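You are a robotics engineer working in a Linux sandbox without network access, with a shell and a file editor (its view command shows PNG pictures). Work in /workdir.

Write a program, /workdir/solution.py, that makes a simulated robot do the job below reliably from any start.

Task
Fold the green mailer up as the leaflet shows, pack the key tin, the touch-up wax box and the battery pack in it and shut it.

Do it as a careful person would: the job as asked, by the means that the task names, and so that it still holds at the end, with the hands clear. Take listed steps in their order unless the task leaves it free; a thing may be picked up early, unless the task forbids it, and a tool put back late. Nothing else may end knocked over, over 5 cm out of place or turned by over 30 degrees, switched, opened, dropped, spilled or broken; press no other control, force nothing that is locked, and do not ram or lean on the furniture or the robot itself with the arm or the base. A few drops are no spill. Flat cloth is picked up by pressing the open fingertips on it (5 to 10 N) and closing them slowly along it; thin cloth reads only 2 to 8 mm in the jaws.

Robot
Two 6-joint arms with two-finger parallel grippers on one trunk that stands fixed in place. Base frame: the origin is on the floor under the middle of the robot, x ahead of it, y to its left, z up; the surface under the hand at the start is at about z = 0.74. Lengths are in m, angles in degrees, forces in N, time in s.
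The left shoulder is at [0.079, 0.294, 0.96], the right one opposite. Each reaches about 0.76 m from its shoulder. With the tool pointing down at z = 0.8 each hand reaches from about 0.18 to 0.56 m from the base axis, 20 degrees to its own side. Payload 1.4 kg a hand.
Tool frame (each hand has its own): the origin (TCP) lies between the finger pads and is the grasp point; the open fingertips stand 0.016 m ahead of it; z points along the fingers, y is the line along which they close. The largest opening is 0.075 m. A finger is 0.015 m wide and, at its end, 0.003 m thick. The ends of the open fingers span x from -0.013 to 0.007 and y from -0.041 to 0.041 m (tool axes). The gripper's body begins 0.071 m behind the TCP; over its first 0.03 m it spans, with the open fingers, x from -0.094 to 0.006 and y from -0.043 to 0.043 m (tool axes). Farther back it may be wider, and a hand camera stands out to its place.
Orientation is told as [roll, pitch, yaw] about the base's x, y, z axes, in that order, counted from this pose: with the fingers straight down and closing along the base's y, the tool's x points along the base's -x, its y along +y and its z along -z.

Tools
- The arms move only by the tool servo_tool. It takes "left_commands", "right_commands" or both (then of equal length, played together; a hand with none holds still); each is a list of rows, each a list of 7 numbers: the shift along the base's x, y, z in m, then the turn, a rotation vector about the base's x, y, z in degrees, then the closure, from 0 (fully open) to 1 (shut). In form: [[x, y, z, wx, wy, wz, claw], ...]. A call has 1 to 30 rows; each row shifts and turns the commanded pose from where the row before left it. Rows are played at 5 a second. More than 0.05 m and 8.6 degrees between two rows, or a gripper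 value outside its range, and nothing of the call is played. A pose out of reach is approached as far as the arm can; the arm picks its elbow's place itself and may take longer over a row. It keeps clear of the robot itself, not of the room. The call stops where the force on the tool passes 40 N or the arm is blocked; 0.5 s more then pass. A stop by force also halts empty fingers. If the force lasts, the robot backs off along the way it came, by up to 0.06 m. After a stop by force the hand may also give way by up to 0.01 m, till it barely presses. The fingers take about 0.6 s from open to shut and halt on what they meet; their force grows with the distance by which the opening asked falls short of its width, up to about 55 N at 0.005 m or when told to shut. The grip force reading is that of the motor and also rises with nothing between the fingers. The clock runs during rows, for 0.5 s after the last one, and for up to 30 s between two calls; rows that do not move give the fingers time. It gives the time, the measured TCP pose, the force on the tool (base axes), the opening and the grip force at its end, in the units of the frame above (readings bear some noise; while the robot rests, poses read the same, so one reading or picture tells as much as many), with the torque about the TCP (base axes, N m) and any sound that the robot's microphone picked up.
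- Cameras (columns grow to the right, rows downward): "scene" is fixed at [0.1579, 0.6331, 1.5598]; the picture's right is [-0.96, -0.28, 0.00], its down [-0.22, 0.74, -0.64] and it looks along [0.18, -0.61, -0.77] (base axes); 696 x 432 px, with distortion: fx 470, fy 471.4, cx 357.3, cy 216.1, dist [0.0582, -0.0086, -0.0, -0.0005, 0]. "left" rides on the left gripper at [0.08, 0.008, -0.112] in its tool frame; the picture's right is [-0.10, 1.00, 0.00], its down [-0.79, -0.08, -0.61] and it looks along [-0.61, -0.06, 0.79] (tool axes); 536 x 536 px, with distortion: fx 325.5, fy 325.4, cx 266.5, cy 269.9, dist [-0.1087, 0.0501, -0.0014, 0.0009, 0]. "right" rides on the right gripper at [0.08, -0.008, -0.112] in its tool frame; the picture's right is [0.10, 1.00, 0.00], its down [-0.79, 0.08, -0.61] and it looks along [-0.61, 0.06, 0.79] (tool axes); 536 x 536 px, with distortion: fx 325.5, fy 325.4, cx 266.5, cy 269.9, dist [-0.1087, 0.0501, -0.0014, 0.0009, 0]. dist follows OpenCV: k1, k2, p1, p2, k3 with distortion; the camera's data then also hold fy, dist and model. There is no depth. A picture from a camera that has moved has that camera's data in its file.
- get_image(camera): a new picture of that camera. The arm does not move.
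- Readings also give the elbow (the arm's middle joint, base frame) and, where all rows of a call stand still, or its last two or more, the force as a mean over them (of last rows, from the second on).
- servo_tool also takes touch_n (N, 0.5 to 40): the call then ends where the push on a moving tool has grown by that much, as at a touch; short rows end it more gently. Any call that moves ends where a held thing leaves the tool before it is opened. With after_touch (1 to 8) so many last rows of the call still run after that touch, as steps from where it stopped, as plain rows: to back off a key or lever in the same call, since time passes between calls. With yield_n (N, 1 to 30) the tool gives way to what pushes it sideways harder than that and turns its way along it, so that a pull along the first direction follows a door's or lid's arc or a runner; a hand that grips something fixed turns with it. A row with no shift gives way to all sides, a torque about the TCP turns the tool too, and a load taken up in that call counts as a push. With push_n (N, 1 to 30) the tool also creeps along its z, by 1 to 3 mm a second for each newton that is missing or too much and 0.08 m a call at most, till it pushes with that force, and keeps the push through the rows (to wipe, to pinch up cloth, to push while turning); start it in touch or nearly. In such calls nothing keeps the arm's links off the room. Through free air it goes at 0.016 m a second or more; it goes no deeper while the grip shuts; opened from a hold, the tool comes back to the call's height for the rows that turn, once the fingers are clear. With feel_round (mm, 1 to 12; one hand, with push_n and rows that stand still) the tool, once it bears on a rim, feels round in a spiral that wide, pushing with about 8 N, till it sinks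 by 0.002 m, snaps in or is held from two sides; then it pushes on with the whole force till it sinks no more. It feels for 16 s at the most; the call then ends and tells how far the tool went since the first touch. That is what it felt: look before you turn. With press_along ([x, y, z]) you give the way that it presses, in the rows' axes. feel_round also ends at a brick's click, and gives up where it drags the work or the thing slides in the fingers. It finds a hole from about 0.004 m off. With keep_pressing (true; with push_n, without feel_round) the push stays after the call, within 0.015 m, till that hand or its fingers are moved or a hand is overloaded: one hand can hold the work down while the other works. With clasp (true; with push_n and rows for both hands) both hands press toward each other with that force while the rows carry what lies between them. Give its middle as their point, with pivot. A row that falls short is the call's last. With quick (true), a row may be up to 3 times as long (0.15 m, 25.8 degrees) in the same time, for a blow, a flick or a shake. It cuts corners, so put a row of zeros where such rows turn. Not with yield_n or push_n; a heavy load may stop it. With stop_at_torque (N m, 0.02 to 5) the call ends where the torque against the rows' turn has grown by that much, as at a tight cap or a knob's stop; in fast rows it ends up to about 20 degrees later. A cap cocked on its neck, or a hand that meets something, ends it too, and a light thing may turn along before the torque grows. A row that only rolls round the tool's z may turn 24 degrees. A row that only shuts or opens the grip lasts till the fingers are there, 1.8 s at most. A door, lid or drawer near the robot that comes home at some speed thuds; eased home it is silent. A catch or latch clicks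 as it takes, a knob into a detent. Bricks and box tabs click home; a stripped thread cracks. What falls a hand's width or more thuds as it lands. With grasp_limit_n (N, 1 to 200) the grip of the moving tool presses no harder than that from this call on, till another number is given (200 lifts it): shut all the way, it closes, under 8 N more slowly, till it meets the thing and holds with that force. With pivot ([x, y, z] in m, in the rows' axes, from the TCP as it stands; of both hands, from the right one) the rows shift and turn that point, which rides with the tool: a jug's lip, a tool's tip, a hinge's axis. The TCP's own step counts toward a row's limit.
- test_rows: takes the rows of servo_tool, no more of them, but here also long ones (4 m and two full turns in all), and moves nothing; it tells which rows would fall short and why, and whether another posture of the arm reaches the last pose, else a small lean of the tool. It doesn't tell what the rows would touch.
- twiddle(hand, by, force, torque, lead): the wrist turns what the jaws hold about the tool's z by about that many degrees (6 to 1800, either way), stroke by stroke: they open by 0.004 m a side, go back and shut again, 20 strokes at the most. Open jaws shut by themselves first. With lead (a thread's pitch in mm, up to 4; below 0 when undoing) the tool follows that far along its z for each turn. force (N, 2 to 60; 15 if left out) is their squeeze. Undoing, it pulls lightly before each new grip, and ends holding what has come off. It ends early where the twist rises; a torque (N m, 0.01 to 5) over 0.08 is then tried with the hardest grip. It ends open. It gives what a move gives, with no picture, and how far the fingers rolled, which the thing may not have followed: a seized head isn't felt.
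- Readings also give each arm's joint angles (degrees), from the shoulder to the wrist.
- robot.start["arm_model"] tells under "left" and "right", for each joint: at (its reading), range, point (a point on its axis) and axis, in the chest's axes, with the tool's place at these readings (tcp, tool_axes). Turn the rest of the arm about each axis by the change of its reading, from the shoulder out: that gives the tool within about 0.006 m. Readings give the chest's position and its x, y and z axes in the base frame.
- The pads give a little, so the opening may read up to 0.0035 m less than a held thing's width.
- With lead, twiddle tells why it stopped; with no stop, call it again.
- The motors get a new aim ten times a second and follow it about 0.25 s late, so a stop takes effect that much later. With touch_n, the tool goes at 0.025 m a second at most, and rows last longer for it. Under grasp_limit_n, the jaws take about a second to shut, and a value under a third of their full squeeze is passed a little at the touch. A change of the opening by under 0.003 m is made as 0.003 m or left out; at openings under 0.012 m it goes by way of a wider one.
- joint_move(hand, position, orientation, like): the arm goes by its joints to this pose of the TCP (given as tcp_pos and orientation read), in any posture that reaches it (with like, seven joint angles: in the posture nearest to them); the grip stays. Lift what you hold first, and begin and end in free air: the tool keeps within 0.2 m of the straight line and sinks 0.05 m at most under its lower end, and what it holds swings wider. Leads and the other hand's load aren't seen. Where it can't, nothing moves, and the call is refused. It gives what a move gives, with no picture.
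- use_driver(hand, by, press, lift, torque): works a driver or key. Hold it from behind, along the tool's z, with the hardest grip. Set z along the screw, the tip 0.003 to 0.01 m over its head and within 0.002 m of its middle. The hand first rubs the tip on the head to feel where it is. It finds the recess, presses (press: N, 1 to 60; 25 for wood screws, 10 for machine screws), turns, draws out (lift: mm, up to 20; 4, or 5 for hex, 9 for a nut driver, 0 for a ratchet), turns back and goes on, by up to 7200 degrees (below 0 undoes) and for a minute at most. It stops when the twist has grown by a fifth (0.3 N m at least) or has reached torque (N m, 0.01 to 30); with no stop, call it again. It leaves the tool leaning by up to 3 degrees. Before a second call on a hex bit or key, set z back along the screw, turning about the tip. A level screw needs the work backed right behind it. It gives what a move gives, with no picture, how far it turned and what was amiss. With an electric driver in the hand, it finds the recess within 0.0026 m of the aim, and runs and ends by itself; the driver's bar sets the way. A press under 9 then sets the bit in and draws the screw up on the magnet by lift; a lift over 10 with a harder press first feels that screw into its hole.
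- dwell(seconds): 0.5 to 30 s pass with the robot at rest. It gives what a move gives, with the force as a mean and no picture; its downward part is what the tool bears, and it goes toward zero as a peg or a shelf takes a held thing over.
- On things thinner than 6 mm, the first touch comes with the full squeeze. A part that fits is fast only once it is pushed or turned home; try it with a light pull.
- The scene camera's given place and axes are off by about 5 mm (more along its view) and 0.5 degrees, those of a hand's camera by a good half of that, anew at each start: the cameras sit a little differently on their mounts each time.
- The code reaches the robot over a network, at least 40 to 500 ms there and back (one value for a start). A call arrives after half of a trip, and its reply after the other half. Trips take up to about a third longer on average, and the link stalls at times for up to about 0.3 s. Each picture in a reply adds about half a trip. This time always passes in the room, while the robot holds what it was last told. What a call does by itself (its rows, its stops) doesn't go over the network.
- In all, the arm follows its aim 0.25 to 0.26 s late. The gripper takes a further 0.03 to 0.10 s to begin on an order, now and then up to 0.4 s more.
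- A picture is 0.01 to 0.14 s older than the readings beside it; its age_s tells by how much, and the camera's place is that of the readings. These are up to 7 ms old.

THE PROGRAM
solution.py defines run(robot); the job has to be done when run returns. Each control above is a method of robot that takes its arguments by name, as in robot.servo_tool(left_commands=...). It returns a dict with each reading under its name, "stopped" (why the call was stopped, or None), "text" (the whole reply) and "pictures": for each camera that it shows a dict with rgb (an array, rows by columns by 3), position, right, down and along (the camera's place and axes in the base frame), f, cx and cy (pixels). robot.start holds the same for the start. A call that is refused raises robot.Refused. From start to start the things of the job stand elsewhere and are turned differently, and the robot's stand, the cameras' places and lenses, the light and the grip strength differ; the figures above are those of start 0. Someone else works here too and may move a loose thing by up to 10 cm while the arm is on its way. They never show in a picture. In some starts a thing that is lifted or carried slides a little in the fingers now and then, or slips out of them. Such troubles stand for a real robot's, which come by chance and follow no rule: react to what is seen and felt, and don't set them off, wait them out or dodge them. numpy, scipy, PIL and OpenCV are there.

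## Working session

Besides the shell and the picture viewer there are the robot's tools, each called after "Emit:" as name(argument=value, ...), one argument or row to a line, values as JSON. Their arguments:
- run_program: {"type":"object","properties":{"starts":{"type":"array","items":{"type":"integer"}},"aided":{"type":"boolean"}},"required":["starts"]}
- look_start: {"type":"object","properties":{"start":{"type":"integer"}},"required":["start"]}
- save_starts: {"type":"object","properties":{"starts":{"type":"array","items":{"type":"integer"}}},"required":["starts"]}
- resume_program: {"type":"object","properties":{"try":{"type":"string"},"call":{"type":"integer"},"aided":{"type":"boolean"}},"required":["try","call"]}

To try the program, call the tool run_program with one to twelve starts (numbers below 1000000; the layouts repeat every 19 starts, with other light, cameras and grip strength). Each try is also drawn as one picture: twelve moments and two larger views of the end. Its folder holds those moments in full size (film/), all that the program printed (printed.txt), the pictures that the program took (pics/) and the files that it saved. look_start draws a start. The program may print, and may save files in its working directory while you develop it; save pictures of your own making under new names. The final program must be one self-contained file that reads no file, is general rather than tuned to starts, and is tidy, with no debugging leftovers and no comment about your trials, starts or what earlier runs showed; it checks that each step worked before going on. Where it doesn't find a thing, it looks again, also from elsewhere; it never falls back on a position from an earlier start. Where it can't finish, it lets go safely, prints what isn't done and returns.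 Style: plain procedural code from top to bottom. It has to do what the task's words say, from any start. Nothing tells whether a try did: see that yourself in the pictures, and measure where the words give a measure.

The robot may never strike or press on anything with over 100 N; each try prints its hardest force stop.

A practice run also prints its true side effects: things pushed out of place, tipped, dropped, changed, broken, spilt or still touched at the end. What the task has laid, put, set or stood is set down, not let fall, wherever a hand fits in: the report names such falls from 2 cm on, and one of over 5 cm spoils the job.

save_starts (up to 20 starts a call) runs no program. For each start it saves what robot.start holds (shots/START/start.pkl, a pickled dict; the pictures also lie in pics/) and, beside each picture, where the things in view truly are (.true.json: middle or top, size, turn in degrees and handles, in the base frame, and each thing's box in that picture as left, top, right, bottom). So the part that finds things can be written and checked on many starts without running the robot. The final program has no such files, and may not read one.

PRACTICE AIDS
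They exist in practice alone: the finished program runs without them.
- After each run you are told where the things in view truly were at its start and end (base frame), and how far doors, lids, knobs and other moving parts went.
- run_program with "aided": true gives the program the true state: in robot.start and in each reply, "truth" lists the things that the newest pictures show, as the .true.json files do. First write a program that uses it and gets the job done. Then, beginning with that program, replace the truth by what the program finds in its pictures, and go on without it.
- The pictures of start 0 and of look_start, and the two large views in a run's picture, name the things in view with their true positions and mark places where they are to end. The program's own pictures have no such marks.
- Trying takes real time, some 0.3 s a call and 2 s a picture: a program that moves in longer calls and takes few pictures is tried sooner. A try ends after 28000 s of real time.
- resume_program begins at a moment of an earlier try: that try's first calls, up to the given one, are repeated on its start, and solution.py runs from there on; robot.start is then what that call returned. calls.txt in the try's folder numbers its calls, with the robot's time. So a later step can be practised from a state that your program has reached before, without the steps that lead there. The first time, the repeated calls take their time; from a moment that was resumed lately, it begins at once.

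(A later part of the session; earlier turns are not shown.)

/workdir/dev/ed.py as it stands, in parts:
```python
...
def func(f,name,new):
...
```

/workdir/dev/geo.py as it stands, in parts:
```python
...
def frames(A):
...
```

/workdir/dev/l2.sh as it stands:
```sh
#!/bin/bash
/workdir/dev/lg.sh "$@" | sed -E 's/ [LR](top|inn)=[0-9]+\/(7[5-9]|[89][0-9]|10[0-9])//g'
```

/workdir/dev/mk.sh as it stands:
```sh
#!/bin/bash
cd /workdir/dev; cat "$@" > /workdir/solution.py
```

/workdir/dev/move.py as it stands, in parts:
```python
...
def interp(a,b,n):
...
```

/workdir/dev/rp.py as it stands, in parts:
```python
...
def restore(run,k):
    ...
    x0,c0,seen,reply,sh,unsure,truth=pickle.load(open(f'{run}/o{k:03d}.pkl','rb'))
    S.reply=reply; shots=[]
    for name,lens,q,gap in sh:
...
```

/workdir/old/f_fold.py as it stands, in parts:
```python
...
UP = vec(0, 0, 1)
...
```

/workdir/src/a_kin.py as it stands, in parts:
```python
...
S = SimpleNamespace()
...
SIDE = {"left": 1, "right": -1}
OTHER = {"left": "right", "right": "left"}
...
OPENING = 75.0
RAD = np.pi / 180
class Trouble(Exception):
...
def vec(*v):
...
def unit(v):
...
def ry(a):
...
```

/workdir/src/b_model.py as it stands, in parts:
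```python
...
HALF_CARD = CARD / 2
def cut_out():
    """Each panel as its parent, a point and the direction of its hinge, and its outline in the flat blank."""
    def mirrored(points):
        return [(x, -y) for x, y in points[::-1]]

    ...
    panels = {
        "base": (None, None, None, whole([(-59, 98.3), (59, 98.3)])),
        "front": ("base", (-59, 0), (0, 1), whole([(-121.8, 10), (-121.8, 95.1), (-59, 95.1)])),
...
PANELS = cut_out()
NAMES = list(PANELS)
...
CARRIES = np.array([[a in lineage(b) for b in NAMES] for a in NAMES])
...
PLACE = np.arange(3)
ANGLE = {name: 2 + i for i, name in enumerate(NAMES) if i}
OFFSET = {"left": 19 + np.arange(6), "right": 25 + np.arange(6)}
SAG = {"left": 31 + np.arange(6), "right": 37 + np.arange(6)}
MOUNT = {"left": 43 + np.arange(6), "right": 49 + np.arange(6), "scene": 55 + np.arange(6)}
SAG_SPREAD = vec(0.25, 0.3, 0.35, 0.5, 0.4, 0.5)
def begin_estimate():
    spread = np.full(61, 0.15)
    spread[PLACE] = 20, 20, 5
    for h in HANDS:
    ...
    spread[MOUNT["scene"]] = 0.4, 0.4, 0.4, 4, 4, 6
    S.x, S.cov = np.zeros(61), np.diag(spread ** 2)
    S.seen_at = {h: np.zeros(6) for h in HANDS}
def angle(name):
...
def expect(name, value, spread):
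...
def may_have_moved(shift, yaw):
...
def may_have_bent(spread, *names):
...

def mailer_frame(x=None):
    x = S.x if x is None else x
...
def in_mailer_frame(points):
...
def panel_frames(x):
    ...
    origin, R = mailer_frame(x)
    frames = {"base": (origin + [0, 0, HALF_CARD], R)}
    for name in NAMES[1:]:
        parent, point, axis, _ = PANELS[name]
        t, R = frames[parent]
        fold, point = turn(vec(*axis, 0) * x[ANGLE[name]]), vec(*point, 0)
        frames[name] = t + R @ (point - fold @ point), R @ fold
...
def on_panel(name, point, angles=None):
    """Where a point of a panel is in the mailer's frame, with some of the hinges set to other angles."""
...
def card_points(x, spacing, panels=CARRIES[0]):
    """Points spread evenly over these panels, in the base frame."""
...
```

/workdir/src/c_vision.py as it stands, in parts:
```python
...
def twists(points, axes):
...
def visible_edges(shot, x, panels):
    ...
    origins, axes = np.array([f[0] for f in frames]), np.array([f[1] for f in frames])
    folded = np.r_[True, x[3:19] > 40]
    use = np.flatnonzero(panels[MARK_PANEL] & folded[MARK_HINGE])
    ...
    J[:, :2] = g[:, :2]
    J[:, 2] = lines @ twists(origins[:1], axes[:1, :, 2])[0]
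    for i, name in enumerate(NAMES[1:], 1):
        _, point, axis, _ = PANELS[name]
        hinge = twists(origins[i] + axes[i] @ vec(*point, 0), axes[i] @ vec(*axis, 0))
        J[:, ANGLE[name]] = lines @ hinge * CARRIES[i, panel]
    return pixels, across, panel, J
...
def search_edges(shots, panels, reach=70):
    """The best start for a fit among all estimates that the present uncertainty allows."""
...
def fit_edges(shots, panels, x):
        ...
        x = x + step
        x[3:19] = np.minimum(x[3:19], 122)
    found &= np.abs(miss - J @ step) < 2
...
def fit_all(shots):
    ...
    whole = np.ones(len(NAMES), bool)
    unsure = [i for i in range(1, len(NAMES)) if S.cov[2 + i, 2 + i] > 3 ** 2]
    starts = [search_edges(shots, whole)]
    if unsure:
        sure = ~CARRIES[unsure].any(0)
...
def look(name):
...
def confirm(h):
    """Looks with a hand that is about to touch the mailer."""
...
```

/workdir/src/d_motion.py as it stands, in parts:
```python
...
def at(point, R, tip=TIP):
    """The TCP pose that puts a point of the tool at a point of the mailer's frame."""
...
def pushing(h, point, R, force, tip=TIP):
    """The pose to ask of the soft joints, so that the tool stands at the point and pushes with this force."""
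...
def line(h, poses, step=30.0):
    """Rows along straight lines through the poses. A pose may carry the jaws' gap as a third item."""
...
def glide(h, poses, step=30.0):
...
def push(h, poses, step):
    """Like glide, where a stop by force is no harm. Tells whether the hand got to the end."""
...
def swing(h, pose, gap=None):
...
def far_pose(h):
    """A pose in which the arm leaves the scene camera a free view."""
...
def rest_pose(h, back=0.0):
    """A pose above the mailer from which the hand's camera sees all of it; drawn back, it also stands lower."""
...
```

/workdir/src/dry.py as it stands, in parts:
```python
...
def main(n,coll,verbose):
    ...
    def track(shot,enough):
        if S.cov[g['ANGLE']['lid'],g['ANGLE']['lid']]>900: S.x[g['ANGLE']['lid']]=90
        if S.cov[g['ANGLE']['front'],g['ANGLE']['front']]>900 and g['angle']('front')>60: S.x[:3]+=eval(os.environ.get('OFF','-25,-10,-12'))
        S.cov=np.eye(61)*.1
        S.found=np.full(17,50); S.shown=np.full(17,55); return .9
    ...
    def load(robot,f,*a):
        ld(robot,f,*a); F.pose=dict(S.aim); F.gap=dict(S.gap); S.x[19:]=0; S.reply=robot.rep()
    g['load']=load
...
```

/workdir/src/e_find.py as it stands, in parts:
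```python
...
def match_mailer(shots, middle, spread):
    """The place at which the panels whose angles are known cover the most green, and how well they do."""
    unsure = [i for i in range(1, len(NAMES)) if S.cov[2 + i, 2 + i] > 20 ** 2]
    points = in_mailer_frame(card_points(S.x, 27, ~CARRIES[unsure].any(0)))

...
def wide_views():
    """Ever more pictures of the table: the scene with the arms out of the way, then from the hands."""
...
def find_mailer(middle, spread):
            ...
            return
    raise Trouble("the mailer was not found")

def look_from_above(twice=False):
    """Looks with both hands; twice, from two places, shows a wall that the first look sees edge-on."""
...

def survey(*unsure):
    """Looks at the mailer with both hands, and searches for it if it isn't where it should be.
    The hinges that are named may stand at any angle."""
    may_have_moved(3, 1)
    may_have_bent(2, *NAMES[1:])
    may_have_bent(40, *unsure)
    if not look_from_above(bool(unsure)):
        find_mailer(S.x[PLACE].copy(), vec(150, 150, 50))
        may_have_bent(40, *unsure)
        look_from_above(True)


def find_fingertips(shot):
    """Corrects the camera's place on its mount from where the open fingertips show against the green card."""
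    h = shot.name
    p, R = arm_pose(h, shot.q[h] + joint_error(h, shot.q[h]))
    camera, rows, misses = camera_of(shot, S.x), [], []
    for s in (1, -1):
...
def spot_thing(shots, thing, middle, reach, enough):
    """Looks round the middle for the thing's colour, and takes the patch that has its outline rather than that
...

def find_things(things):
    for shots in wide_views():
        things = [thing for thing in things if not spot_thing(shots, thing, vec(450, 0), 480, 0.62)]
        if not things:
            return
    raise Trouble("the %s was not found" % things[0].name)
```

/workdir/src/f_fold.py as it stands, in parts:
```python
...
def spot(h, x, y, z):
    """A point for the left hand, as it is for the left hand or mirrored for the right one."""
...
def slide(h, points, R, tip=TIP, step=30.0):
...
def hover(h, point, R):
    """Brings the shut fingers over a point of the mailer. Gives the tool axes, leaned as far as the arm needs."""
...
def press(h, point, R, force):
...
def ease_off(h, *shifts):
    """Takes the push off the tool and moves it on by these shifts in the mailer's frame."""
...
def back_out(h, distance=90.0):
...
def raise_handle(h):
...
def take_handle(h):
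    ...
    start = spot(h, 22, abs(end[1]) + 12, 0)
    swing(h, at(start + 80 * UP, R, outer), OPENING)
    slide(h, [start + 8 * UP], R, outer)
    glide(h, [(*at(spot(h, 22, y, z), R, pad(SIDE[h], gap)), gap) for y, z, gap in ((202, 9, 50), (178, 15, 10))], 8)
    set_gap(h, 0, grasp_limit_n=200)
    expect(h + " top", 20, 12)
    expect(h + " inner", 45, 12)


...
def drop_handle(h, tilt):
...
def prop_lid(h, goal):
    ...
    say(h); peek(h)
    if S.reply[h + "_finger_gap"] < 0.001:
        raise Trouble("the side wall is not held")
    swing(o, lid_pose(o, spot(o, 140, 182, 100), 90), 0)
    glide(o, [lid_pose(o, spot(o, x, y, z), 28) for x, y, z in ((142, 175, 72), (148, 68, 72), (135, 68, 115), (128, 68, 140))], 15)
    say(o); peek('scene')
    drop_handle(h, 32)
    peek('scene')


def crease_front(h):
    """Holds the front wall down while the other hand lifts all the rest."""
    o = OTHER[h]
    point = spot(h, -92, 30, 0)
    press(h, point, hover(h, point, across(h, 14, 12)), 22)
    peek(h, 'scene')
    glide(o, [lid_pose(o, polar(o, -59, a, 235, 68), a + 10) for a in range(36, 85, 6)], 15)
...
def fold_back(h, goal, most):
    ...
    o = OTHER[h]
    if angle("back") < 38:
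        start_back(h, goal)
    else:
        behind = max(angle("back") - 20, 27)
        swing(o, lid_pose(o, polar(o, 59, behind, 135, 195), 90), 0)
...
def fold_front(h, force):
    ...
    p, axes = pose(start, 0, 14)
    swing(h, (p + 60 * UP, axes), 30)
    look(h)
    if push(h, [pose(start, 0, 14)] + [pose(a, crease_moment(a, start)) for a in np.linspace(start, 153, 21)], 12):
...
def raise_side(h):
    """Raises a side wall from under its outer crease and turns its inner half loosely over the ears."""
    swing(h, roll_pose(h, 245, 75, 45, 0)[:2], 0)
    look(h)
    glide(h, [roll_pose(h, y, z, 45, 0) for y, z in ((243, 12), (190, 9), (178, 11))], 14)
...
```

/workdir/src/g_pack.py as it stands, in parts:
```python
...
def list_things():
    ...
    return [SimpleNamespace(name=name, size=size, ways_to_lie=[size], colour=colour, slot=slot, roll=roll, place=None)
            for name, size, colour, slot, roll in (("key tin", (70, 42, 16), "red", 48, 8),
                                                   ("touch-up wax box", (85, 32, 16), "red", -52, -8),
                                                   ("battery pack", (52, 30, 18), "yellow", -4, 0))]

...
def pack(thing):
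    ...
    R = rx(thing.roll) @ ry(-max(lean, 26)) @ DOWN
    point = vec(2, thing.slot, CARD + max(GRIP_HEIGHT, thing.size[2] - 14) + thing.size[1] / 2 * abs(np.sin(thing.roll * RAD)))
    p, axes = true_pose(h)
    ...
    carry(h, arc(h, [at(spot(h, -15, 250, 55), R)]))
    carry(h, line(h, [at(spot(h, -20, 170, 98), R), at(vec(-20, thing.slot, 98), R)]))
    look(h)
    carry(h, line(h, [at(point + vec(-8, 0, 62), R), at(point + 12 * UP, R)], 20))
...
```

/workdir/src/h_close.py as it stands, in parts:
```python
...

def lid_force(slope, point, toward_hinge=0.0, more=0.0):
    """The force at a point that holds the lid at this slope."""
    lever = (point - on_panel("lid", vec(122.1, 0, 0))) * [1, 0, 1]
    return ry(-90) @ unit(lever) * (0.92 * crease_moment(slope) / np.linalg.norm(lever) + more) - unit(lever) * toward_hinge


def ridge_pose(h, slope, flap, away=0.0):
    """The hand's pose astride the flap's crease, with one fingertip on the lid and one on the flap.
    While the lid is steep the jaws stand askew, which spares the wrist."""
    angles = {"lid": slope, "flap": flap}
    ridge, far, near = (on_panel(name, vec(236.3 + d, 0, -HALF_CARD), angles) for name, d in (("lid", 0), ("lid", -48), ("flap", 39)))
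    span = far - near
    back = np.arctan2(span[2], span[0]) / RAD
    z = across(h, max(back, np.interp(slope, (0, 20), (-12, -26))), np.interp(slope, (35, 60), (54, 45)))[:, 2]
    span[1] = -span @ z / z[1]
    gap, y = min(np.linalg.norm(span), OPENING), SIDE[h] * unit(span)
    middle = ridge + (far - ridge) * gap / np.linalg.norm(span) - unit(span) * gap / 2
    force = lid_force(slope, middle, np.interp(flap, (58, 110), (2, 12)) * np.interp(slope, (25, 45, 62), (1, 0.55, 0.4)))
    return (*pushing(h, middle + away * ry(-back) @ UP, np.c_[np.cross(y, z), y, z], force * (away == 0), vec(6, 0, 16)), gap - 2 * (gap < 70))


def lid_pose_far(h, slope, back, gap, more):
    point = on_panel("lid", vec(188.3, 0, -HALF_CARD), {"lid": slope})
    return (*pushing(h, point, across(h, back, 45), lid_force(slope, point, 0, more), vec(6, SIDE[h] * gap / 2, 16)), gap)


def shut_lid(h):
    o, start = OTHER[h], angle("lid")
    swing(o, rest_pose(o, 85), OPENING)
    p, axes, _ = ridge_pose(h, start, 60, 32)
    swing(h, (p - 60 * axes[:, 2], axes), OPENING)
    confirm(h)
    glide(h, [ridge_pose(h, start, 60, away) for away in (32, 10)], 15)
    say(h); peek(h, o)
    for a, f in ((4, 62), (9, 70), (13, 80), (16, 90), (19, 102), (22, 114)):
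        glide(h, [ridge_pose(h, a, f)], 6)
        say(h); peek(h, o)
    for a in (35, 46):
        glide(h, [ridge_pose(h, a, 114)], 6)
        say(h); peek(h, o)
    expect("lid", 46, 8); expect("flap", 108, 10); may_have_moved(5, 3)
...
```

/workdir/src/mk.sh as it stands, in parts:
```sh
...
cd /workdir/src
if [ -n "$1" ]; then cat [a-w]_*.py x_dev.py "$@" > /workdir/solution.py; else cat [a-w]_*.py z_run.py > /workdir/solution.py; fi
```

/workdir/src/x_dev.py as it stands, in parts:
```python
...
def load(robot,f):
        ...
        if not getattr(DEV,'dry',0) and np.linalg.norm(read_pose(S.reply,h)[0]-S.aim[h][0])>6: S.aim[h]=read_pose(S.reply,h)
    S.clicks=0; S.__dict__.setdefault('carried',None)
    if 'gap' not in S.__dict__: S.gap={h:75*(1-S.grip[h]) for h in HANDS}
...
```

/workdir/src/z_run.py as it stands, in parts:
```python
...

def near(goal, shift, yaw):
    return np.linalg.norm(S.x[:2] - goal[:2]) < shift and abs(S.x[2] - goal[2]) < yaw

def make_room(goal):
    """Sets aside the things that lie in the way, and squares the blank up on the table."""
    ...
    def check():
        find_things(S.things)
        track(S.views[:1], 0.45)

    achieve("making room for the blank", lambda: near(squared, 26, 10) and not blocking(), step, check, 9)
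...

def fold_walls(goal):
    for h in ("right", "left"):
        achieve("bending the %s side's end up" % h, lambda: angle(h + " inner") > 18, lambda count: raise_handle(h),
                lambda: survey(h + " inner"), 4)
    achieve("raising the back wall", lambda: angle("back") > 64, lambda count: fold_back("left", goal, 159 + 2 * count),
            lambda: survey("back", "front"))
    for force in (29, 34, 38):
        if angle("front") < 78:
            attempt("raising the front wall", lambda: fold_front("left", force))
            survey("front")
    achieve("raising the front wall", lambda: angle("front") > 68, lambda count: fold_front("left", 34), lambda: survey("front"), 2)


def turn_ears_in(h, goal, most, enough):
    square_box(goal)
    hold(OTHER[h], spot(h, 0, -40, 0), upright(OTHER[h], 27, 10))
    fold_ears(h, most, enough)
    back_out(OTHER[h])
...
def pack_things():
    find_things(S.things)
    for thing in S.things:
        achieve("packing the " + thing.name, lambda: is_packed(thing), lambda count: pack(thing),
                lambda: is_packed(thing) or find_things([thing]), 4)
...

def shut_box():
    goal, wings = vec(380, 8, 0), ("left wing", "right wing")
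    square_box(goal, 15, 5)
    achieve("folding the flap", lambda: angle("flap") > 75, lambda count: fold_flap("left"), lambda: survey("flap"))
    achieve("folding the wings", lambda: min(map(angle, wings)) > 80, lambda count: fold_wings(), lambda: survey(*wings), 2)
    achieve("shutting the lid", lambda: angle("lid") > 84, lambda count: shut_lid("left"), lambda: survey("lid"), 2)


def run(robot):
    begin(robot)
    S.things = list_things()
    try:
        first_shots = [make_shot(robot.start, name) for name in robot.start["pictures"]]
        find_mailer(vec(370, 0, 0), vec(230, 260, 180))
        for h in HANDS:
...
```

```bash
cd /workdir/src; python3 - <<'E'
import sys; sys.path.insert(0,'/workdir/dev'); from ed import *
# ---- the base tilts about the blank's front edge
sub('b_model.py','''    """Each panel as its parent, a point and the direction of its hinge, and its outline in the flat blank."""''',
'''    """Each panel as its parent, a point and the direction of its hinge, and its outline in the flat blank.
    The base counts as hinged to the table at the blank's front edge, about which the blank is tilted once."""''')
sub('b_model.py','"base": (None, None, None,','"base": (None, (-121.8, 0), (0, -1),')
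sub('b_model.py','''ANGLE = {name: 2 + i for i, name in enumerate(NAMES) if i}
OFFSET = {"left": 19 + np.arange(6), "right": 25 + np.arange(6)}
SAG = {"left": 31 + np.arange(6), "right": 37 + np.arange(6)}
MOUNT = {"left": 43 + np.arange(6), "right": 49 + np.arange(6), "scene": 55 + np.arange(6)}''',
'''HINGES = 3 + np.arange(len(NAMES))
ANGLE = dict(zip(NAMES, HINGES))
OFFSET = {"left": 20 + np.arange(6), "right": 26 + np.arange(6)}
SAG = {"left": 32 + np.arange(6), "right": 38 + np.arange(6)}
MOUNT = {"left": 44 + np.arange(6), "right": 50 + np.arange(6), "scene": 56 + np.arange(6)}''')
sub('b_model.py','''    spread = np.full(61, 0.15)
    spread[PLACE] = 20, 20, 5''','''    spread = np.full(62, 0.15)
    spread[PLACE], spread[ANGLE["base"]] = (20, 20, 5), 0''')
sub('b_model.py','S.x, S.cov = np.zeros(61), np.diag','S.x, S.cov = np.zeros(len(spread)), np.diag')
sub('b_model.py','''    frames = {"base": (origin + [0, 0, HALF_CARD], R)}
    for name in NAMES[1:]:
        parent, point, axis, _ = PANELS[name]
        t, R = frames[parent]
''','''    frames, table = {}, (origin + [0, 0, HALF_CARD], R)
    for name, (parent, point, axis, _) in PANELS.items():
        t, R = frames.get(parent, table)
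''')
sub('b_model.py','''def mailer_frame(x=None):''','''def unsure_hinges(spread):
    return np.flatnonzero(S.cov[HINGES, HINGES] > spread ** 2)


def mailer_frame(x=None):''')
sub('c_vision.py','np.r_[True, x[3:19] > 40]','np.r_[True, x[HINGES[1:]] > 40]')
sub('c_vision.py','x[3:19] = np.minimum(x[3:19], 122)','x[HINGES] = np.minimum(x[HINGES], 122)')
sub('c_vision.py','''    unsure = [i for i in range(1, len(NAMES)) if S.cov[2 + i, 2 + i] > 3 ** 2]
    starts = [search_edges(shots, whole)]
    if unsure:''','''    unsure, starts = unsure_hinges(3), [search_edges(shots, whole)]
    if len(unsure):''')
sub('c_vision.py','''    J[:, 2] = lines @ twists(origins[:1], axes[:1, :, 2])[0]
    for i, name in enumerate(NAMES[1:], 1):
        _, point, axis, _ = PANELS[name]
        hinge = twists(origins[i] + axes[i] @ vec(*point, 0), axes[i] @ vec(*axis, 0))
        J[:, ANGLE[name]] = lines @ hinge * CARRIES[i, panel]''','''    J[:, 2] = lines @ twists(mailer_frame(x)[0], UP)
    for i, (_, point, axis, _) in enumerate(PANELS.values()):
        hinge = twists(origins[i] + axes[i] @ vec(*point, 0), axes[i] @ vec(*axis, 0))
        J[:, HINGES[i]] = lines @ hinge * CARRIES[i, panel]''')
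sub('e_find.py','''    unsure = [i for i in range(1, len(NAMES)) if S.cov[2 + i, 2 + i] > 20 ** 2]
    points = in_mailer_frame(card_points(S.x, 27, ~CARRIES[unsure].any(0)))''','''    points = in_mailer_frame(card_points(S.x, 27, ~CARRIES[unsure_hinges(20)].any(0)))''')
func('e_find.py','survey','''def survey(*unsure):
    """Looks at the mailer with both hands, and searches for it if it isn't where it should be.
    The hinges that are named may stand at any angle."""
    expect("base", 0, 0)
    may_have_moved(3, 1)
    may_have_bent(2, *NAMES[1:])
    may_have_bent(40, *unsure)
    if look_from_above(bool(unsure)):
        return
    for doubt in (0, 12):
        may_have_bent(doubt, *NAMES[1:])
        find_mailer(S.x[PLACE].copy(), vec(150, 150, 50))
        may_have_bent(40, *unsure)
        if look_from_above(True):
            return
    raise Trouble("making out the mailer's shape")
''')
func('e_find.py','find_things','''def find_things(things):
    """Searches the table for these things, which the standing parts of the mailer may hide in part."""
    for shots in wide_views():
        shots = [SimpleNamespace(**{**vars(shot), "clear": shot.clear * (shot.green < 0.9)}) for shot in shots]
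        things = [thing for thing in things if not spot_thing(shots, thing, vec(450, 0), 480, 0.62)]
        if not things:
            return
    raise Trouble("finding the %s" % things[0].name)
''')
sub('e_find.py','raise Trouble("the mailer was not found")','raise Trouble("finding the mailer")')
# ---- folding
sub('f_fold.py','''    swing(h, at(start + 80 * UP, R, outer), OPENING)
    slide(h, [start + 8 * UP], R, outer)''','''    swing(h, at(start + 80 * UP, R, outer), OPENING)
    confirm(h)
    slide(h, [start + 8 * UP], R, outer)''')
sub('f_fold.py','''    expect(h + " top", 20, 12)
    expect(h + " inner", 45, 12)
''','''    if S.reply[h + "_finger_gap"] < 0.001:
        raise Trouble("the side wall is not held")
''')
sub('f_fold.py','''    drop_handle(h, 32)
    peek('scene')
''','''    drop_handle(h, 32)
    S.x[PLACE] += -20, 0, -6 * SIDE[h]
    expect("base", 25, 2.5)
    may_have_moved(12, 4)
''')
sub('f_fold.py','''    point = spot(h, -92, 30, 0)
    press(h, point, hover(h, point, across(h, 14, 12)), 22)
''','''    point = spot(h, -84, 30, 0)
    R = hover(h, point, across(h, 14, 12))
    confirm(h)
    expect("base", 0, 0)
    S.x[0] += 8
    press(h, point, R, 22)
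''')
sub('f_fold.py','''    may_have_moved(3, 1)
    look(h)


def fold_back''','''    may_have_moved(3, 1)
    confirm(h)


def fold_back''')
sub('f_fold.py','''    if angle("back") < 38:
        start_back(h, goal)
    else:
''','''    if angle("back") < 30:
        start_back(h, goal)
    else:
        if not near(goal, 35, 12):
            take_handle(h)
            move_by_handle(h, goal, 0)
            drop_handle(h, 0)
            survey()
''')
sub('f_fold.py','''    swing(h, (p + 60 * UP, axes), 30)
    look(h)''','''    swing(h, (p + 60 * UP, axes), 30)
    confirm(h)''')
sub('f_fold.py','''    swing(h, roll_pose(h, 245, 75, 45, 0)[:2], 0)
    look(h)''','''    swing(h, roll_pose(h, 245, 75, 45, 0)[:2], 0)
    confirm(h)''')
# ---- packing
sub('g_pack.py','''"red", 48, 8)''','''"red", 47, 8)''')
sub('g_pack.py','''"red", -52, -8)''','''"red", -46, -8)''')
sub('g_pack.py','''"yellow", -4, 0)''','''"yellow", -2, 0)''')
sub('g_pack.py','point = vec(2, thing.slot','point = vec(4, thing.slot')
sub('g_pack.py','''    carry(h, line(h, [at(spot(h, -20, 170, 98), R), at(vec(-20, thing.slot, 98), R)]))
''','''    carry(h, line(h, [at(spot(h, -20, 170, 98), R)]))
    confirm(h)
    carry(h, line(h, [at(vec(-20, thing.slot, 98), R)]))
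''')
# ---- shutting
s=open('h_close.py').read()
s=s[:s.index('def lid_force')]+'''def lid_force(slope, point, toward_hinge=0.0, more=0.0):
    """The force at a point that holds the lid at this slope."""
    lever = (point - on_panel("lid", vec(122.1, 0, 0))) * [1, 0, 1]
    return ry(-90) @ unit(lever) * (0.92 * crease_moment(slope) / np.linalg.norm(lever) + more) - unit(lever) * toward_hinge


def ridge_pose(h, slope, flap, away=0.0):
    """The hand's pose astride the flap's crease, with one fingertip on the lid and one on the flap. A push
    toward the lid's hinge keeps the fingers from sliding off. On a steep lid the jaws stand askew, which spares the wrist."""
    angles = {"lid": slope, "flap": flap}
    ridge, far, near = (on_panel(name, vec(236.3 + d, 0, -HALF_CARD), angles) for name, d in (("lid", 0), ("lid", -49), ("flap", 37)))
    span = far - near
    back = np.arctan2(span[2], span[0]) / RAD
    z = across(h, max(back, np.interp(slope, (0, 20), (-12, -26))), np.interp(slope, (35, 60), (54, 45)))[:, 2]
    span[1] = -span @ z / z[1]
    gap, y = min(np.linalg.norm(span), OPENING), SIDE[h] * unit(span)
    middle = ridge + (far - ridge) * gap / np.linalg.norm(span) - unit(span) * gap / 2
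    force = lid_force(slope, middle, np.interp(flap, (58, 110), (2, 11)) * np.interp(slope, (20, 38, 60), (1, 0.45, 0.15)))
    pose = pushing(h, middle + away * ry(-back) @ UP, np.c_[np.cross(y, z), y, z], force * (away == 0), vec(6, 0, 16))
    return (*pose, gap - 2 * (gap < 70))


def tuck_flap(h):
    """Squeezes the flap toward the lid, and lowers the two till the flap's end is behind the front wall."""
    o, start = OTHER[h], np.clip(angle("lid"), 0, 48)
    swing(o, rest_pose(o, 85), OPENING)
    p, R, _ = ridge_pose(h, start, 60, 32)
    swing(h, (p - 60 * R[:, 2], R), OPENING)
    confirm(h)
    glide(h, [ridge_pose(h, start, 60, away) for away in (32, 10)], 15)
    for slope, flap in ((4, 62), (9, 70), (13, 80), (16, 90), (19, 102), (22, 112), (33, 112), (43, 112)):
        glide(h, [ridge_pose(h, max(slope, start), flap)], 6)
        say(h); peek(o)
    expect("lid", max(45, start), 8)
    expect("flap", 108, 10)
    may_have_moved(8, 3)
    confirm(o)
    if angle("flap") < 103:
        raise Trouble("the flap is not bent far enough")
    glide(h, [ridge_pose(h, slope, 112) for slope in (52, 58, 63, 68)], 4)
    say(h); peek(o)
    glide(h, [ridge_pose(h, 71, 96)], 4)
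    say(h); peek(o)
    back_out(h, 80)
    expect("lid", 72, 8)
    expect("flap", 102, 5)
    may_have_moved(10, 3)


def press_lid(h):
    def pose(slope, more):
        point = on_panel("lid", vec(212, 0, -5), {"lid": slope})
        return pushing(h, point, across(h, 8, 25), lid_force(slope, point, 0, more))

    start = min(angle("lid"), 88)
    p, R = pose(start, -4)
    swing(h, (p + 50 * UP, R), 0)
    confirm(h)
    glide(h, [(p + 8 * UP, R)], 20)
    push(h, [pose(slope, 6) for slope in np.linspace(start, 91, 4)] + [pose(91, 12)], 5)
    say(h); peek(OTHER[h])
    ease_off(h, 10 * UP, 70 * UP)
    expect("lid", 90, 2)
    expect("flap", 90, 2)
    may_have_moved(4, 2)
'''
s=s.replace('ridge, far, near =','ridge, behind, before =').replace('span = far - near','span = behind - before').replace('(far - ridge)','(behind - ridge)')
open('h_close.py','w').write(s)
# ---- the job
src=open('z_run.py').read()
i=src.index('def near('); j=src.index('def make_room')
near=src[i:j]; open('z_run.py','w').write(src[:i]+src[j:])
sub('b_model.py','def unsure_hinges',near+'def unsure_hinges')
func('z_run.py','fold_walls','''def fold_walls(goal):
    def bend_up(h):
        achieve("bending the %s side's end up" % h, lambda: angle(h + " inner") > 18, lambda count: raise_handle(h),
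                lambda: survey(h + " inner"), 4)

    def raise_back(count):
        bend_up("left")
        fold_back("left", goal, 159 + min(2 * count, 4))

    bend_up("right")
    achieve("raising the back wall", lambda: angle("back") > 64, raise_back, lambda: survey("back", "front", "left inner"), 4)
    for force in (29, 34, 38):
        if angle("front") < 78:
            attempt("raising the front wall", lambda: fold_front("left", force))
            survey("front")
    achieve("raising the front wall", lambda: angle("front") > 68, lambda count: fold_front("left", 34), lambda: survey("front"), 2)
''')
sub('z_run.py','''    find_things(S.things)
    for thing in S.things:
        achieve("packing''','''    for thing in S.things:
        achieve("packing''')
func('z_run.py','shut_box','''def shut_box():
    def squared(step):
        def do(count):
            square_box(vec(378, 8, 0), 15, 5)
            step(count)
        return do

    wings = "left wing", "right wing"
    achieve("folding the flap", lambda: angle("flap") > 45, squared(lambda count: fold_flap("left", 96 + 6 * count)),
            lambda: survey("flap"))
    achieve("folding the wings", lambda: min(map(angle, wings)) > 84, squared(lambda count: fold_wings()), lambda: survey(*wings))
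    achieve("tucking the flap in", lambda: angle("lid") > 62, squared(lambda count: tuck_flap("left")), lambda: survey("lid", "flap"), 4)
    achieve("pressing the lid shut", lambda: angle("lid") > 86.5, lambda count: press_lid("left"), lambda: survey("lid"))
''')
sub('x_dev.py',"    S.clicks=0; S.__dict__","    if len(S.x)==61: S.x=np.insert(S.x,3,0); S.cov=np.insert(np.insert(S.cov,3,0,0),3,0,1)\n    S.clicks=0; S.__dict__")
sub('dry.py','np.eye(61)','np.eye(62)'); sub('dry.py','S.x[19:]=0','S.x[20:]=0')
sub('../dev/rp.py',"    S.reply=reply; shots=[]","    if len(x0)==61: x0=np.insert(x0,3,0); c0=np.insert(np.insert(c0,3,0,0),3,0,1)\n    S.reply=reply; shots=[]")
E
grep -n "expect(h + \" top\"\|expect(h + \" inner\"" f_fold.py; sed -n '/^def prop_lid/,/^def crease_moment/p' f_fold.py; cat dall.sh
```

```text
104:    expect(h + " top", 2, 2)
105:    expect(h + " inner", 31, 4)
146:    expect(h + " top", 2, 2)
147:    expect(h + " inner", 32, 3)
def prop_lid(h, goal):
    """Brings the blank to the goal and leaves it tilted, with its lid on the other hand's fingers."""
    o = OTHER[h]
    take_handle(h)
    move_by_handle(h, goal, 32)
    say(h); peek(h)
    if S.reply[h + "_finger_gap"] < 0.001:
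        raise Trouble("the side wall is not held")
    swing(o, lid_pose(o, spot(o, 140, 182, 100), 90), 0)
    glide(o, [lid_pose(o, spot(o, x, y, z), 28) for x, y, z in ((142, 175, 72), (148, 68, 72), (135, 68, 115), (128, 68, 140))], 15)
    say(o); peek('scene')
    drop_handle(h, 32)
    S.x[PLACE] += -20, 0, -6 * SIDE[h]
    expect("base", 25, 2.5)
    may_have_moved(12, 4)


def crease_front(h):
    """Holds the front wall down while the other hand lifts all the rest."""
    o = OTHER[h]
    point = spot(h, -84, 30, 0)
    R = hover(h, point, across(h, 14, 12))
    confirm(h)
    expect("base", 0, 0)
    S.x[0] += 8
    press(h, point, R, 22)
    peek(h, 'scene')
    glide(o, [lid_pose(o, polar(o, -59, a, 235, 68), a + 10) for a in range(36, 85, 6)], 15)
    say(o); peek('scene')
    glide(o, [lid_pose(o, polar(o, -59, a, 235, 68), a + 10) for a in range(78, 29, -6)], 20)
    back_out(h, 80)
    peek('scene')


def crease_moment(angle, rest=0.0):
#!/bin/bash
( python3 dry.py 0,1,2,3,4,5,6,7,8,9 "$@" > /tmp/d1.txt 2>&1 & python3 dry.py 10,11,12,13,14,15,16,17,18 "$@" > /tmp/d2.txt 2>&1; wait )
cat /tmp/d1.txt /tmp/d2.txt | grep -v "^   " | cut -c1-200 | tr '\n' ';' | sed 's/;\([0-9][0-9]* \)/\n\1/g; s/DRY //g; s/\.//g; s/  */ /g; s/\[ /[/g; s/ dry ok//g; s/aside //g' | cut -c1-260; echo
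```

```bash
cd /workdir/src; ./mk.sh z_run.py; sed -i "s/S.x\[g\['ANGLE'\]\['lid'\]\]=90/S.x[g['ANGLE']['lid']]=g['angle']('lid')/" dry.py; time ./dall.sh; python3 dry.py 3 -c | grep -i "tuck\|press_lid\|crease_front\|hover" | cut -c1-200
```

```text
0 609 295;tou [475 -162 -1] [516 -162 0];bat [265 -217 80] [484 -226 0]
1 632 303;bat [559 -300 115] [556 -328 0];pull tou [633 -272 -86] [584 -256 -86];pull tou [584 -256 -86] [534 -239 -86];tou [633 -272 -86] [532 -240 0]
2 584 286;key [283 321 159] [356 358 0];bat [311 -276 158] [356 -306 0]
3 614 295;tou [478 -200 99] [516 -224 0];key [537 262 -125] [540 264 0]
4 612 295;key [389 256 -6] [492 296 0];bat [558 -108 126] [500 -288 0]
5 618 295;key [561 175 -81] [548 216 0];tou [254 -253 150] [484 -312 0]
6 577 277;key [649 240 -57] [548 238 0]
7 608 295;key [444 263 -27] [492 296 0];bat [281 -386 176] [356 -376 0]
8 611 295;key [437 300 98] [492 326 0];tou [473 -161 15] [524 -162 0]
9 590 278
10 614 295;key [493 276 50] [508 280 0];tou [393 -243 -107] [396 -312 0]
11 612 295;tou [592 -139 19] [548 -216 0];bat [508 -135 75] [508 -280 0]
12 612 295;key [425 297 59] [428 352 0];bat [340 -290 -138] [540 -272 0]
13 633 299;pull key [701 202 -72] [666 241 -72];pull key [666 241 -72] [631 279 -72];pull key [631 279 -72] [596 318 -72];key [701 202 -72] [548 334 0]
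14 614 295;bat [332 -146 -42] [516 -202 0];tou [583 -169 126] [420 -178 0]
15 563 269
16 629 299;key [462 174 67] [508 216 0];pull tou [586 -296 82] [544 -265 82];tou [586 -296 82] [548 -264 0]
17 600 287;bat [334 -269 -168] [484 -228 0]
18 609 295;tou [470 -107 175] [516 -138 0];bat [427 -229 -115] [428 -282 0];

   roll_side>hover[swing(h, at(point + vec(-30, 0, 95] l.wrist~r.f+:32
   <lambda>>tuck_flap[glide(h, [ridge_pose(h, max(slope,] l.body/lid:-1 l.body/flap:-1 l.body/Lwin:8
   <lambda>>tuck_flap[glide(h, [ridge_pose(h, slope, 112] l.body/lid:3 l.body/flap:2
   <lambda>>tuck_flap[glide(h, [ridge_pose(h, 71, 96)], ] l.body/lid:2 l.body/flap:2
   tuck_flap>back_out[glide(h, [(p + 2 * UP, R), (p + 10] l.body/lid:4 l.body/flap:3
   <lambda>>press_lid[swing(h, (p + 50 * UP, R), 0)] l.wrist~r.body:24 l.wrist~r.f+:10
   <lambda>>press_lid[glide(h, [(p + 8 * UP, R)], 20)] l.wrist~r.f+:6
   <lambda>>press_lid[push(h, [pose(slope, 6) for slope ] l.wrist~r.f+:13
   press_lid>ease_off[glide(h, [(p, R)] + [(p + mailer_f] l.wrist~r.f+:5
real	1m25.330s
user	2m39.481s
sys	0m1.660s
```

```bash
cd /workdir/src; python3 - <<'E'
import sys; sys.path.insert(0,'/workdir/dev'); from ed import *
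sub('h_close.py','''    p, R = pose(start, -4)
    swing(h, (p + 50 * UP, R), 0)''','''    p, R = pose(start, -4)
    swing(OTHER[h], far_pose(OTHER[h]))
    swing(h, (p + 50 * UP, R), 0)''')
sub('h_close.py',"say(h); peek(OTHER[h])","say(h); peek(h)")
E
./mk.sh z_run.py; python3 dry.py 3 -c | grep "~" | cut -c1-200
```

```text
   raise_handle>pry[slide(h, path, R, tip)] l.body~r.f+:24 l.f-~r.body:24
   pry>ease_off[glide(h, [(p, R)] + [(p + mailer_f] l.body~r.f+:24 l.f-~r.body:24
   roll_side>hover[swing(h, at(point + vec(-30, 0, 95] l.wrist~r.f+:32
   roll_side>back_out[glide(h, [(p + 2 * UP, R), (p + 10] l.wrist~r.wrist:18
```

Emit:
run_program(
  starts=[115,116,118,120,121,122,124,125,126,129,131,132],
  aided=true,
)

```text
start 115: the program ran to its end; ended at 982 s after 564 calls; force stops 0; side effects: none; picture: runs/068_start115/film.png
truly, at the start (base frame, m): green mailer middle [0.419, -0.079, 0.741], turned -77.0 degrees; key tin middle [0.563, 0.252, 0.748], turned -163.0 degrees; green mailer inside top [0.423, -0.078, 0.743], turned -77.0 degrees; touch-up wax box middle [0.633, -0.272, 0.748], turned -86.0 degrees; battery pack middle [0.559, -0.3, 0.749], turned 115.0 degrees; green mailer left front ear middle [0.305, 0.019, 0.741], turned to -0.0 degrees (shut 90.0, open 0.0); green mailer left wall top middle [0.382, 0.082, 0.741], turned to 0.0 degrees (shut 90.0, open 0.0); green mailer left outer wall middle [0.39, 0.048, 0.741], turned to -0.0 degrees (shut 90.0, open 0.0); green mailer left inner wall middle [0.374, 0.115, 0.741], turned to 0.0 degrees (shut 90.0, open 0.0); green mailer front wall middle [0.331, -0.099, 0.741], turned to 0.0 degrees (shut 90.0, open 0.0); green mailer left back ear middle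 [0.479, 0.06, 0.741], turned to 0.0 degrees (shut 90.0, open 0.0); green mailer back wall middle [0.508, -0.058, 0.741], turned to -0.0 degrees (shut 90.0, open 0.0); green mailer right front ear middle [0.36, -0.217, 0.741], turned to -0.0 degrees (shut 90.0, open 0.0); green mailer left lid wing middle [0.57, 0.07, 0.741], turned to 0.0 degrees (shut 90.0, open 0.0); green mailer right outer wall middle [0.449, -0.205, 0.741], turned to -0.0 degrees (shut 90.0, open 0.0); green mailer right inner wall middle [0.464, -0.273, 0.741], turned to 0.0 degrees (shut 90.0, open 0.0)
truly, at the end (base frame, m): green mailer left wall top middle [0.397, 0.122, 0.805], turned to 87.4 degrees (shut 90.0, open 0.0); green mailer right wall top middle [0.381, -0.068, 0.805], turned to 78.3 degrees (shut 90.0, open 0.0); green mailer left front ear middle [0.364, 0.124, 0.772], turned to 89.5 degrees (shut 90.0, open 0.0); green mailer left lid wing middle [0.397, 0.108, 0.779], turned to 103.0 degrees (shut 90.0, open 0.0); green mailer left outer wall middle [0.397, 0.125, 0.773], turned to 89.6 degrees (shut 90.0, open 0.0); green mailer left inner wall middle [0.397, 0.118, 0.774], turned to 91.9 degrees (shut 90.0, open 0.0); green mailer right lid wing middle [0.383, -0.056, 0.779], turned to 100.3 degrees (shut 90.0, open 0.0); green mailer right inner wall middle [0.381, -0.064, 0.775], turned to 100.9 degrees (shut 90.0, open 0.0); green mailer right outer wall middle [0.381, -0.071, 0.773], turned to 89.7 degrees (shut 90.0, open 0.0); green mailer lid middle [0.39, 0.027, 0.802], turned to 91.5 degrees (shut 90.0, open 0.0); green mailer front wall middle [0.33, 0.032, 0.773], turned to 89.3 degrees (shut 90.0, open 0.0); green mailer tuck flap middle [0.333, 0.032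, 0.772], turned to 88.1 degrees (shut 90.0, open 0.0); green mailer back wall middle [0.447, 0.022, 0.773], turned to 90.8 degrees (shut 90.0, open 0.0); pressure gauge middle [0.353, 0.445, 0.762], turned -90.0 degrees; hammer arrester middle [0.42, 0.464, 0.779], turned -90.0 degrees; hammer arrester middle [0.42, 0.522, 0.779], turned -90.0 degrees
truly, parts that move: green mailer left front ear turns from 90 (shut) to 0 (open) degrees: -0 at the start, -65.6 to 166.3 on the way, 89.5 at the end; green mailer left wall top turns from 90 (shut) to 0 (open) degrees: 0 at the start, -0.8 to 88.3 on the way, 87.4 at the end; green mailer left outer wall turns from 90 (shut) to 0 (open) degrees: -0 at the start, -2.1 to 90.5 on the way, 89.6 at the end; green mailer left inner wall turns from 90 (shut) to 0 (open) degrees: 0 at the start, 0 to 136 on the way, 91.9 at the end; green mailer front wall turns from 90 (shut) to 0 (open) degrees: 0 at the start, 0 to 157.5 on the way, 89.3 at the end; green mailer left back ear turns from 90 (shut) to 0 (open) degrees: 0 at the start, -30.6 to 165.1 on the way, 89.5 at the end; green mailer back wall turns from 90 (shut) to 0 (open) degrees: -0 at the start, -0.8 to 150.4 on the way, 90.8 at the end; green mailer right front ear turns from 90 (shut) to 0 (open) degrees: -0 at the start, -65.6 to 150.6 on the way, 89.5 at the end

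start 116: the program ran to its end; ended at 57 s after 42 calls; force stops 0; side effects: none; picture: runs/068_start116/film.png
truly, at the start (base frame, m): green mailer middle [0.29, 0.026, 0.741], turned -88.0 degrees; key tin middle [0.283, 0.321, 0.748], turned 159.0 degrees; green mailer inside top [0.294, 0.026, 0.743], turned -88.0 degrees; touch-up wax box middle [0.518, -0.183, 0.748], turned 160.0 degrees; battery pack middle [0.311, -0.276, 0.749], turned 158.0 degrees; green mailer right inner wall middle [0.297, -0.174, 0.741], turned to 0.0 degrees (shut 90.0, open 0.0); green mailer right wall top middle [0.295, -0.139, 0.741], turned to 0.0 degrees (shut 90.0, open 0.0); green mailer right back ear middle [0.383, -0.093, 0.741], turned to 0.0 degrees (shut 90.0, open 0.0); green mailer right outer wall middle [0.294, -0.104, 0.741], turned to -0.0 degrees (shut 90.0, open 0.0); green mailer right lid wing middle [0.474, -0.079, 0.741], turned to 0.0 degrees (shut 90.0, open 0.0); green mailer right front ear middle [0.205, -0.098, 0.741], turned to -0.0 degrees (shut 90.0, open 0.0); green mailer left outer wall middle [0.286, 0.155, 0.741], turned to -0.0 degrees (shut 90.0, open 0.0); green mailer left front ear middle [0.197, 0.144, 0.741], turned to -0.0 degrees (shut 90.0, open 0.0); green mailer front wall middle [0.2, 0.023, 0.741], turned to 0.0 degrees (shut 90.0, open 0.0); green mailer left wall top middle [0.285, 0.19, 0.741], turned to 0.0 degrees (shut 90.0, open 0.0); green mailer left back ear middle [0.375, 0.15, 0.741], turned to 0.0 degrees (shut 90.0, open 0.0)
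truly, at the end (base frame, m): green mailer middle [0.29, 0.026, 0.741], turned -88.0 degrees; key tin middle [0.283, 0.321, 0.748], turned 159.0 degrees; green mailer inside top [0.294, 0.026, 0.743], turned -88.0 degrees; touch-up wax box middle [0.518, -0.183, 0.748], turned 160.0 degrees; battery pack middle [0.311, -0.276, 0.749], turned 158.0 degrees; green mailer left outer wall middle [0.286, 0.155, 0.741], turned to -0.0 degrees (shut 90.0, open 0.0); green mailer right outer wall middle [0.294, -0.104, 0.741], turned to -0.0 degrees (shut 90.0, open 0.0); green mailer left back ear middle [0.375, 0.15, 0.741], turned to 0.0 degrees (shut 90.0, open 0.0); green mailer right back ear middle [0.383, -0.093, 0.741], turned to 0.0 degrees (shut 90.0, open 0.0); green mailer right wall top middle [0.295, -0.139, 0.741], turned to 0.0 degrees (shut 90.0, open 0.0); green mailer left wall top middle [0.285, 0.19, 0.741], turned to 0.0 degrees (shut 90.0, open 0.0); green mailer right inner wall middle [0.297, -0.174, 0.741], turned to 0.0 degrees (shut 90.0, open 0.0); green mailer left inner wall middle [0.284, 0.225, 0.741], turned to 0.0 degrees (shut 90.0, open 0.0); green mailer back wall middle [0.381, 0.028, 0.741], turned to -0.0 degrees (shut 90.0, open 0.0); green mailer left front ear middle [0.197, 0.144, 0.741], turned to -0.0 degrees (shut 90.0, open 0.0); green mailer right front ear middle [0.205, -0.098, 0.741], turned to -0.0 degrees (shut 90.0, open 0.0)
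truly, parts that move: green mailer right inner wall turns from 90 (shut) to 0 (open) degrees: 0 at the start, 0 to 0 on the way, 0 at the end; green mailer right wall top turns from 90 (shut) to 0 (open) degrees: 0 at the start, 0 to 0 on the way, 0 at the end; green mailer right back ear turns from 90 (shut) to 0 (open) degrees: 0 at the start, 0 to 0 on the way, 0 at the end; green mailer right outer wall turns from 90 (shut) to 0 (open) degrees: -0 at the start, -0 to -0 on the way, -0 at the end; green mailer right lid wing turns from 90 (shut) to 0 (open) degrees: 0 at the start, 0 to 0 on the way, 0 at the end; green mailer right front ear turns from 90 (shut) to 0 (open) degrees: -0 at the start, -0 to -0 on the way, -0 at the end; green mailer left outer wall turns from 90 (shut) to 0 (open) degrees: -0 at the start, -0 to -0 on the way, -0 at the end; green mailer left front ear turns from 90 (shut) to 0 (open) degrees: -0 at the start, -0 to -0 on the way, -0 at the end

start 118: the program ran to its end; ended at 52 s after 39 calls; force stops 0; side effects: none; picture: runs/068_start118/film.png
truly, at the start (base frame, m): green mailer middle [0.251, -0.054, 0.741], turned -76.0 degrees; key tin middle [0.389, 0.256, 0.748], turned -6.0 degrees; green mailer inside top [0.255, -0.053, 0.743], turned -76.0 degrees; touch-up wax box middle [0.561, -0.239, 0.748], turned -22.0 degrees; battery pack middle [0.558, -0.108, 0.749], turned 126.0 degrees; green mailer right wall top middle [0.291, -0.214, 0.741], turned to 0.0 degrees (shut 90.0, open 0.0); green mailer right inner wall middle [0.3, -0.247, 0.741], turned to 0.0 degrees (shut 90.0, open 0.0); green mailer right outer wall middle [0.283, -0.18, 0.741], turned to -0.0 degrees (shut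 90.0, open 0.0); green mailer right back ear middle [0.367, -0.15, 0.741], turned to 0.0 degrees (shut 90.0, open 0.0); green mailer left back ear middle [0.308, 0.085, 0.741], turned to 0.0 degrees (shut 90.0, open 0.0); green mailer left lid wing middle [0.399, 0.097, 0.741], turned to 0.0 degrees (shut 90.0, open 0.0); green mailer left outer wall middle [0.219, 0.072, 0.741], turned to -0.0 degrees (shut 90.0, open 0.0); green mailer right lid wing middle [0.453, -0.117, 0.741], turned to 0.0 degrees (shut 90.0, open 0.0); green mailer left wall top middle [0.211, 0.106, 0.741], turned to 0.0 degrees (shut 90.0, open 0.0); green mailer left inner wall middle [0.202, 0.139, 0.741], turned to 0.0 degrees (shut 90.0, open 0.0); green mailer back wall middle [0.339, -0.032, 0.741], turned to -0.0 degrees (shut 90.0, open 0.0)
truly, at the end (base frame, m): green mailer middle [0.251, -0.054, 0.741], turned -76.0 degrees; key tin middle [0.389, 0.256, 0.748], turned -6.0 degrees; green mailer inside top [0.255, -0.053, 0.743], turned -76.0 degrees; touch-up wax box middle [0.561, -0.239, 0.748], turned -22.0 degrees; battery pack middle [0.558, -0.108, 0.749], turned 126.0 degrees; green mailer left back ear middle [0.308, 0.085, 0.741], turned to 0.0 degrees (shut 90.0, open 0.0); green mailer right back ear middle [0.367, -0.15, 0.741], turned to 0.0 degrees (shut 90.0, open 0.0); green mailer right outer wall middle [0.283, -0.18, 0.741], turned to -0.0 degrees (shut 90.0, open 0.0); green mailer left lid wing middle [0.399, 0.097, 0.741], turned to 0.0 degrees (shut 90.0, open 0.0); green mailer back wall middle [0.339, -0.032, 0.741], turned to -0.0 degrees (shut 90.0, open 0.0); green mailer right wall top middle [0.291, -0.214, 0.741], turned to 0.0 degrees (shut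 90.0, open 0.0); green mailer left outer wall middle [0.219, 0.072, 0.741], turned to -0.0 degrees (shut 90.0, open 0.0); green mailer left wall top middle [0.211, 0.106, 0.741], turned to 0.0 degrees (shut 90.0, open 0.0); green mailer right lid wing middle [0.453, -0.117, 0.741], turned to 0.0 degrees (shut 90.0, open 0.0); green mailer right inner wall middle [0.3, -0.247, 0.741], turned to 0.0 degrees (shut 90.0, open 0.0); green mailer left inner wall middle [0.202, 0.139, 0.741], turned to 0.0 degrees (shut 90.0, open 0.0)
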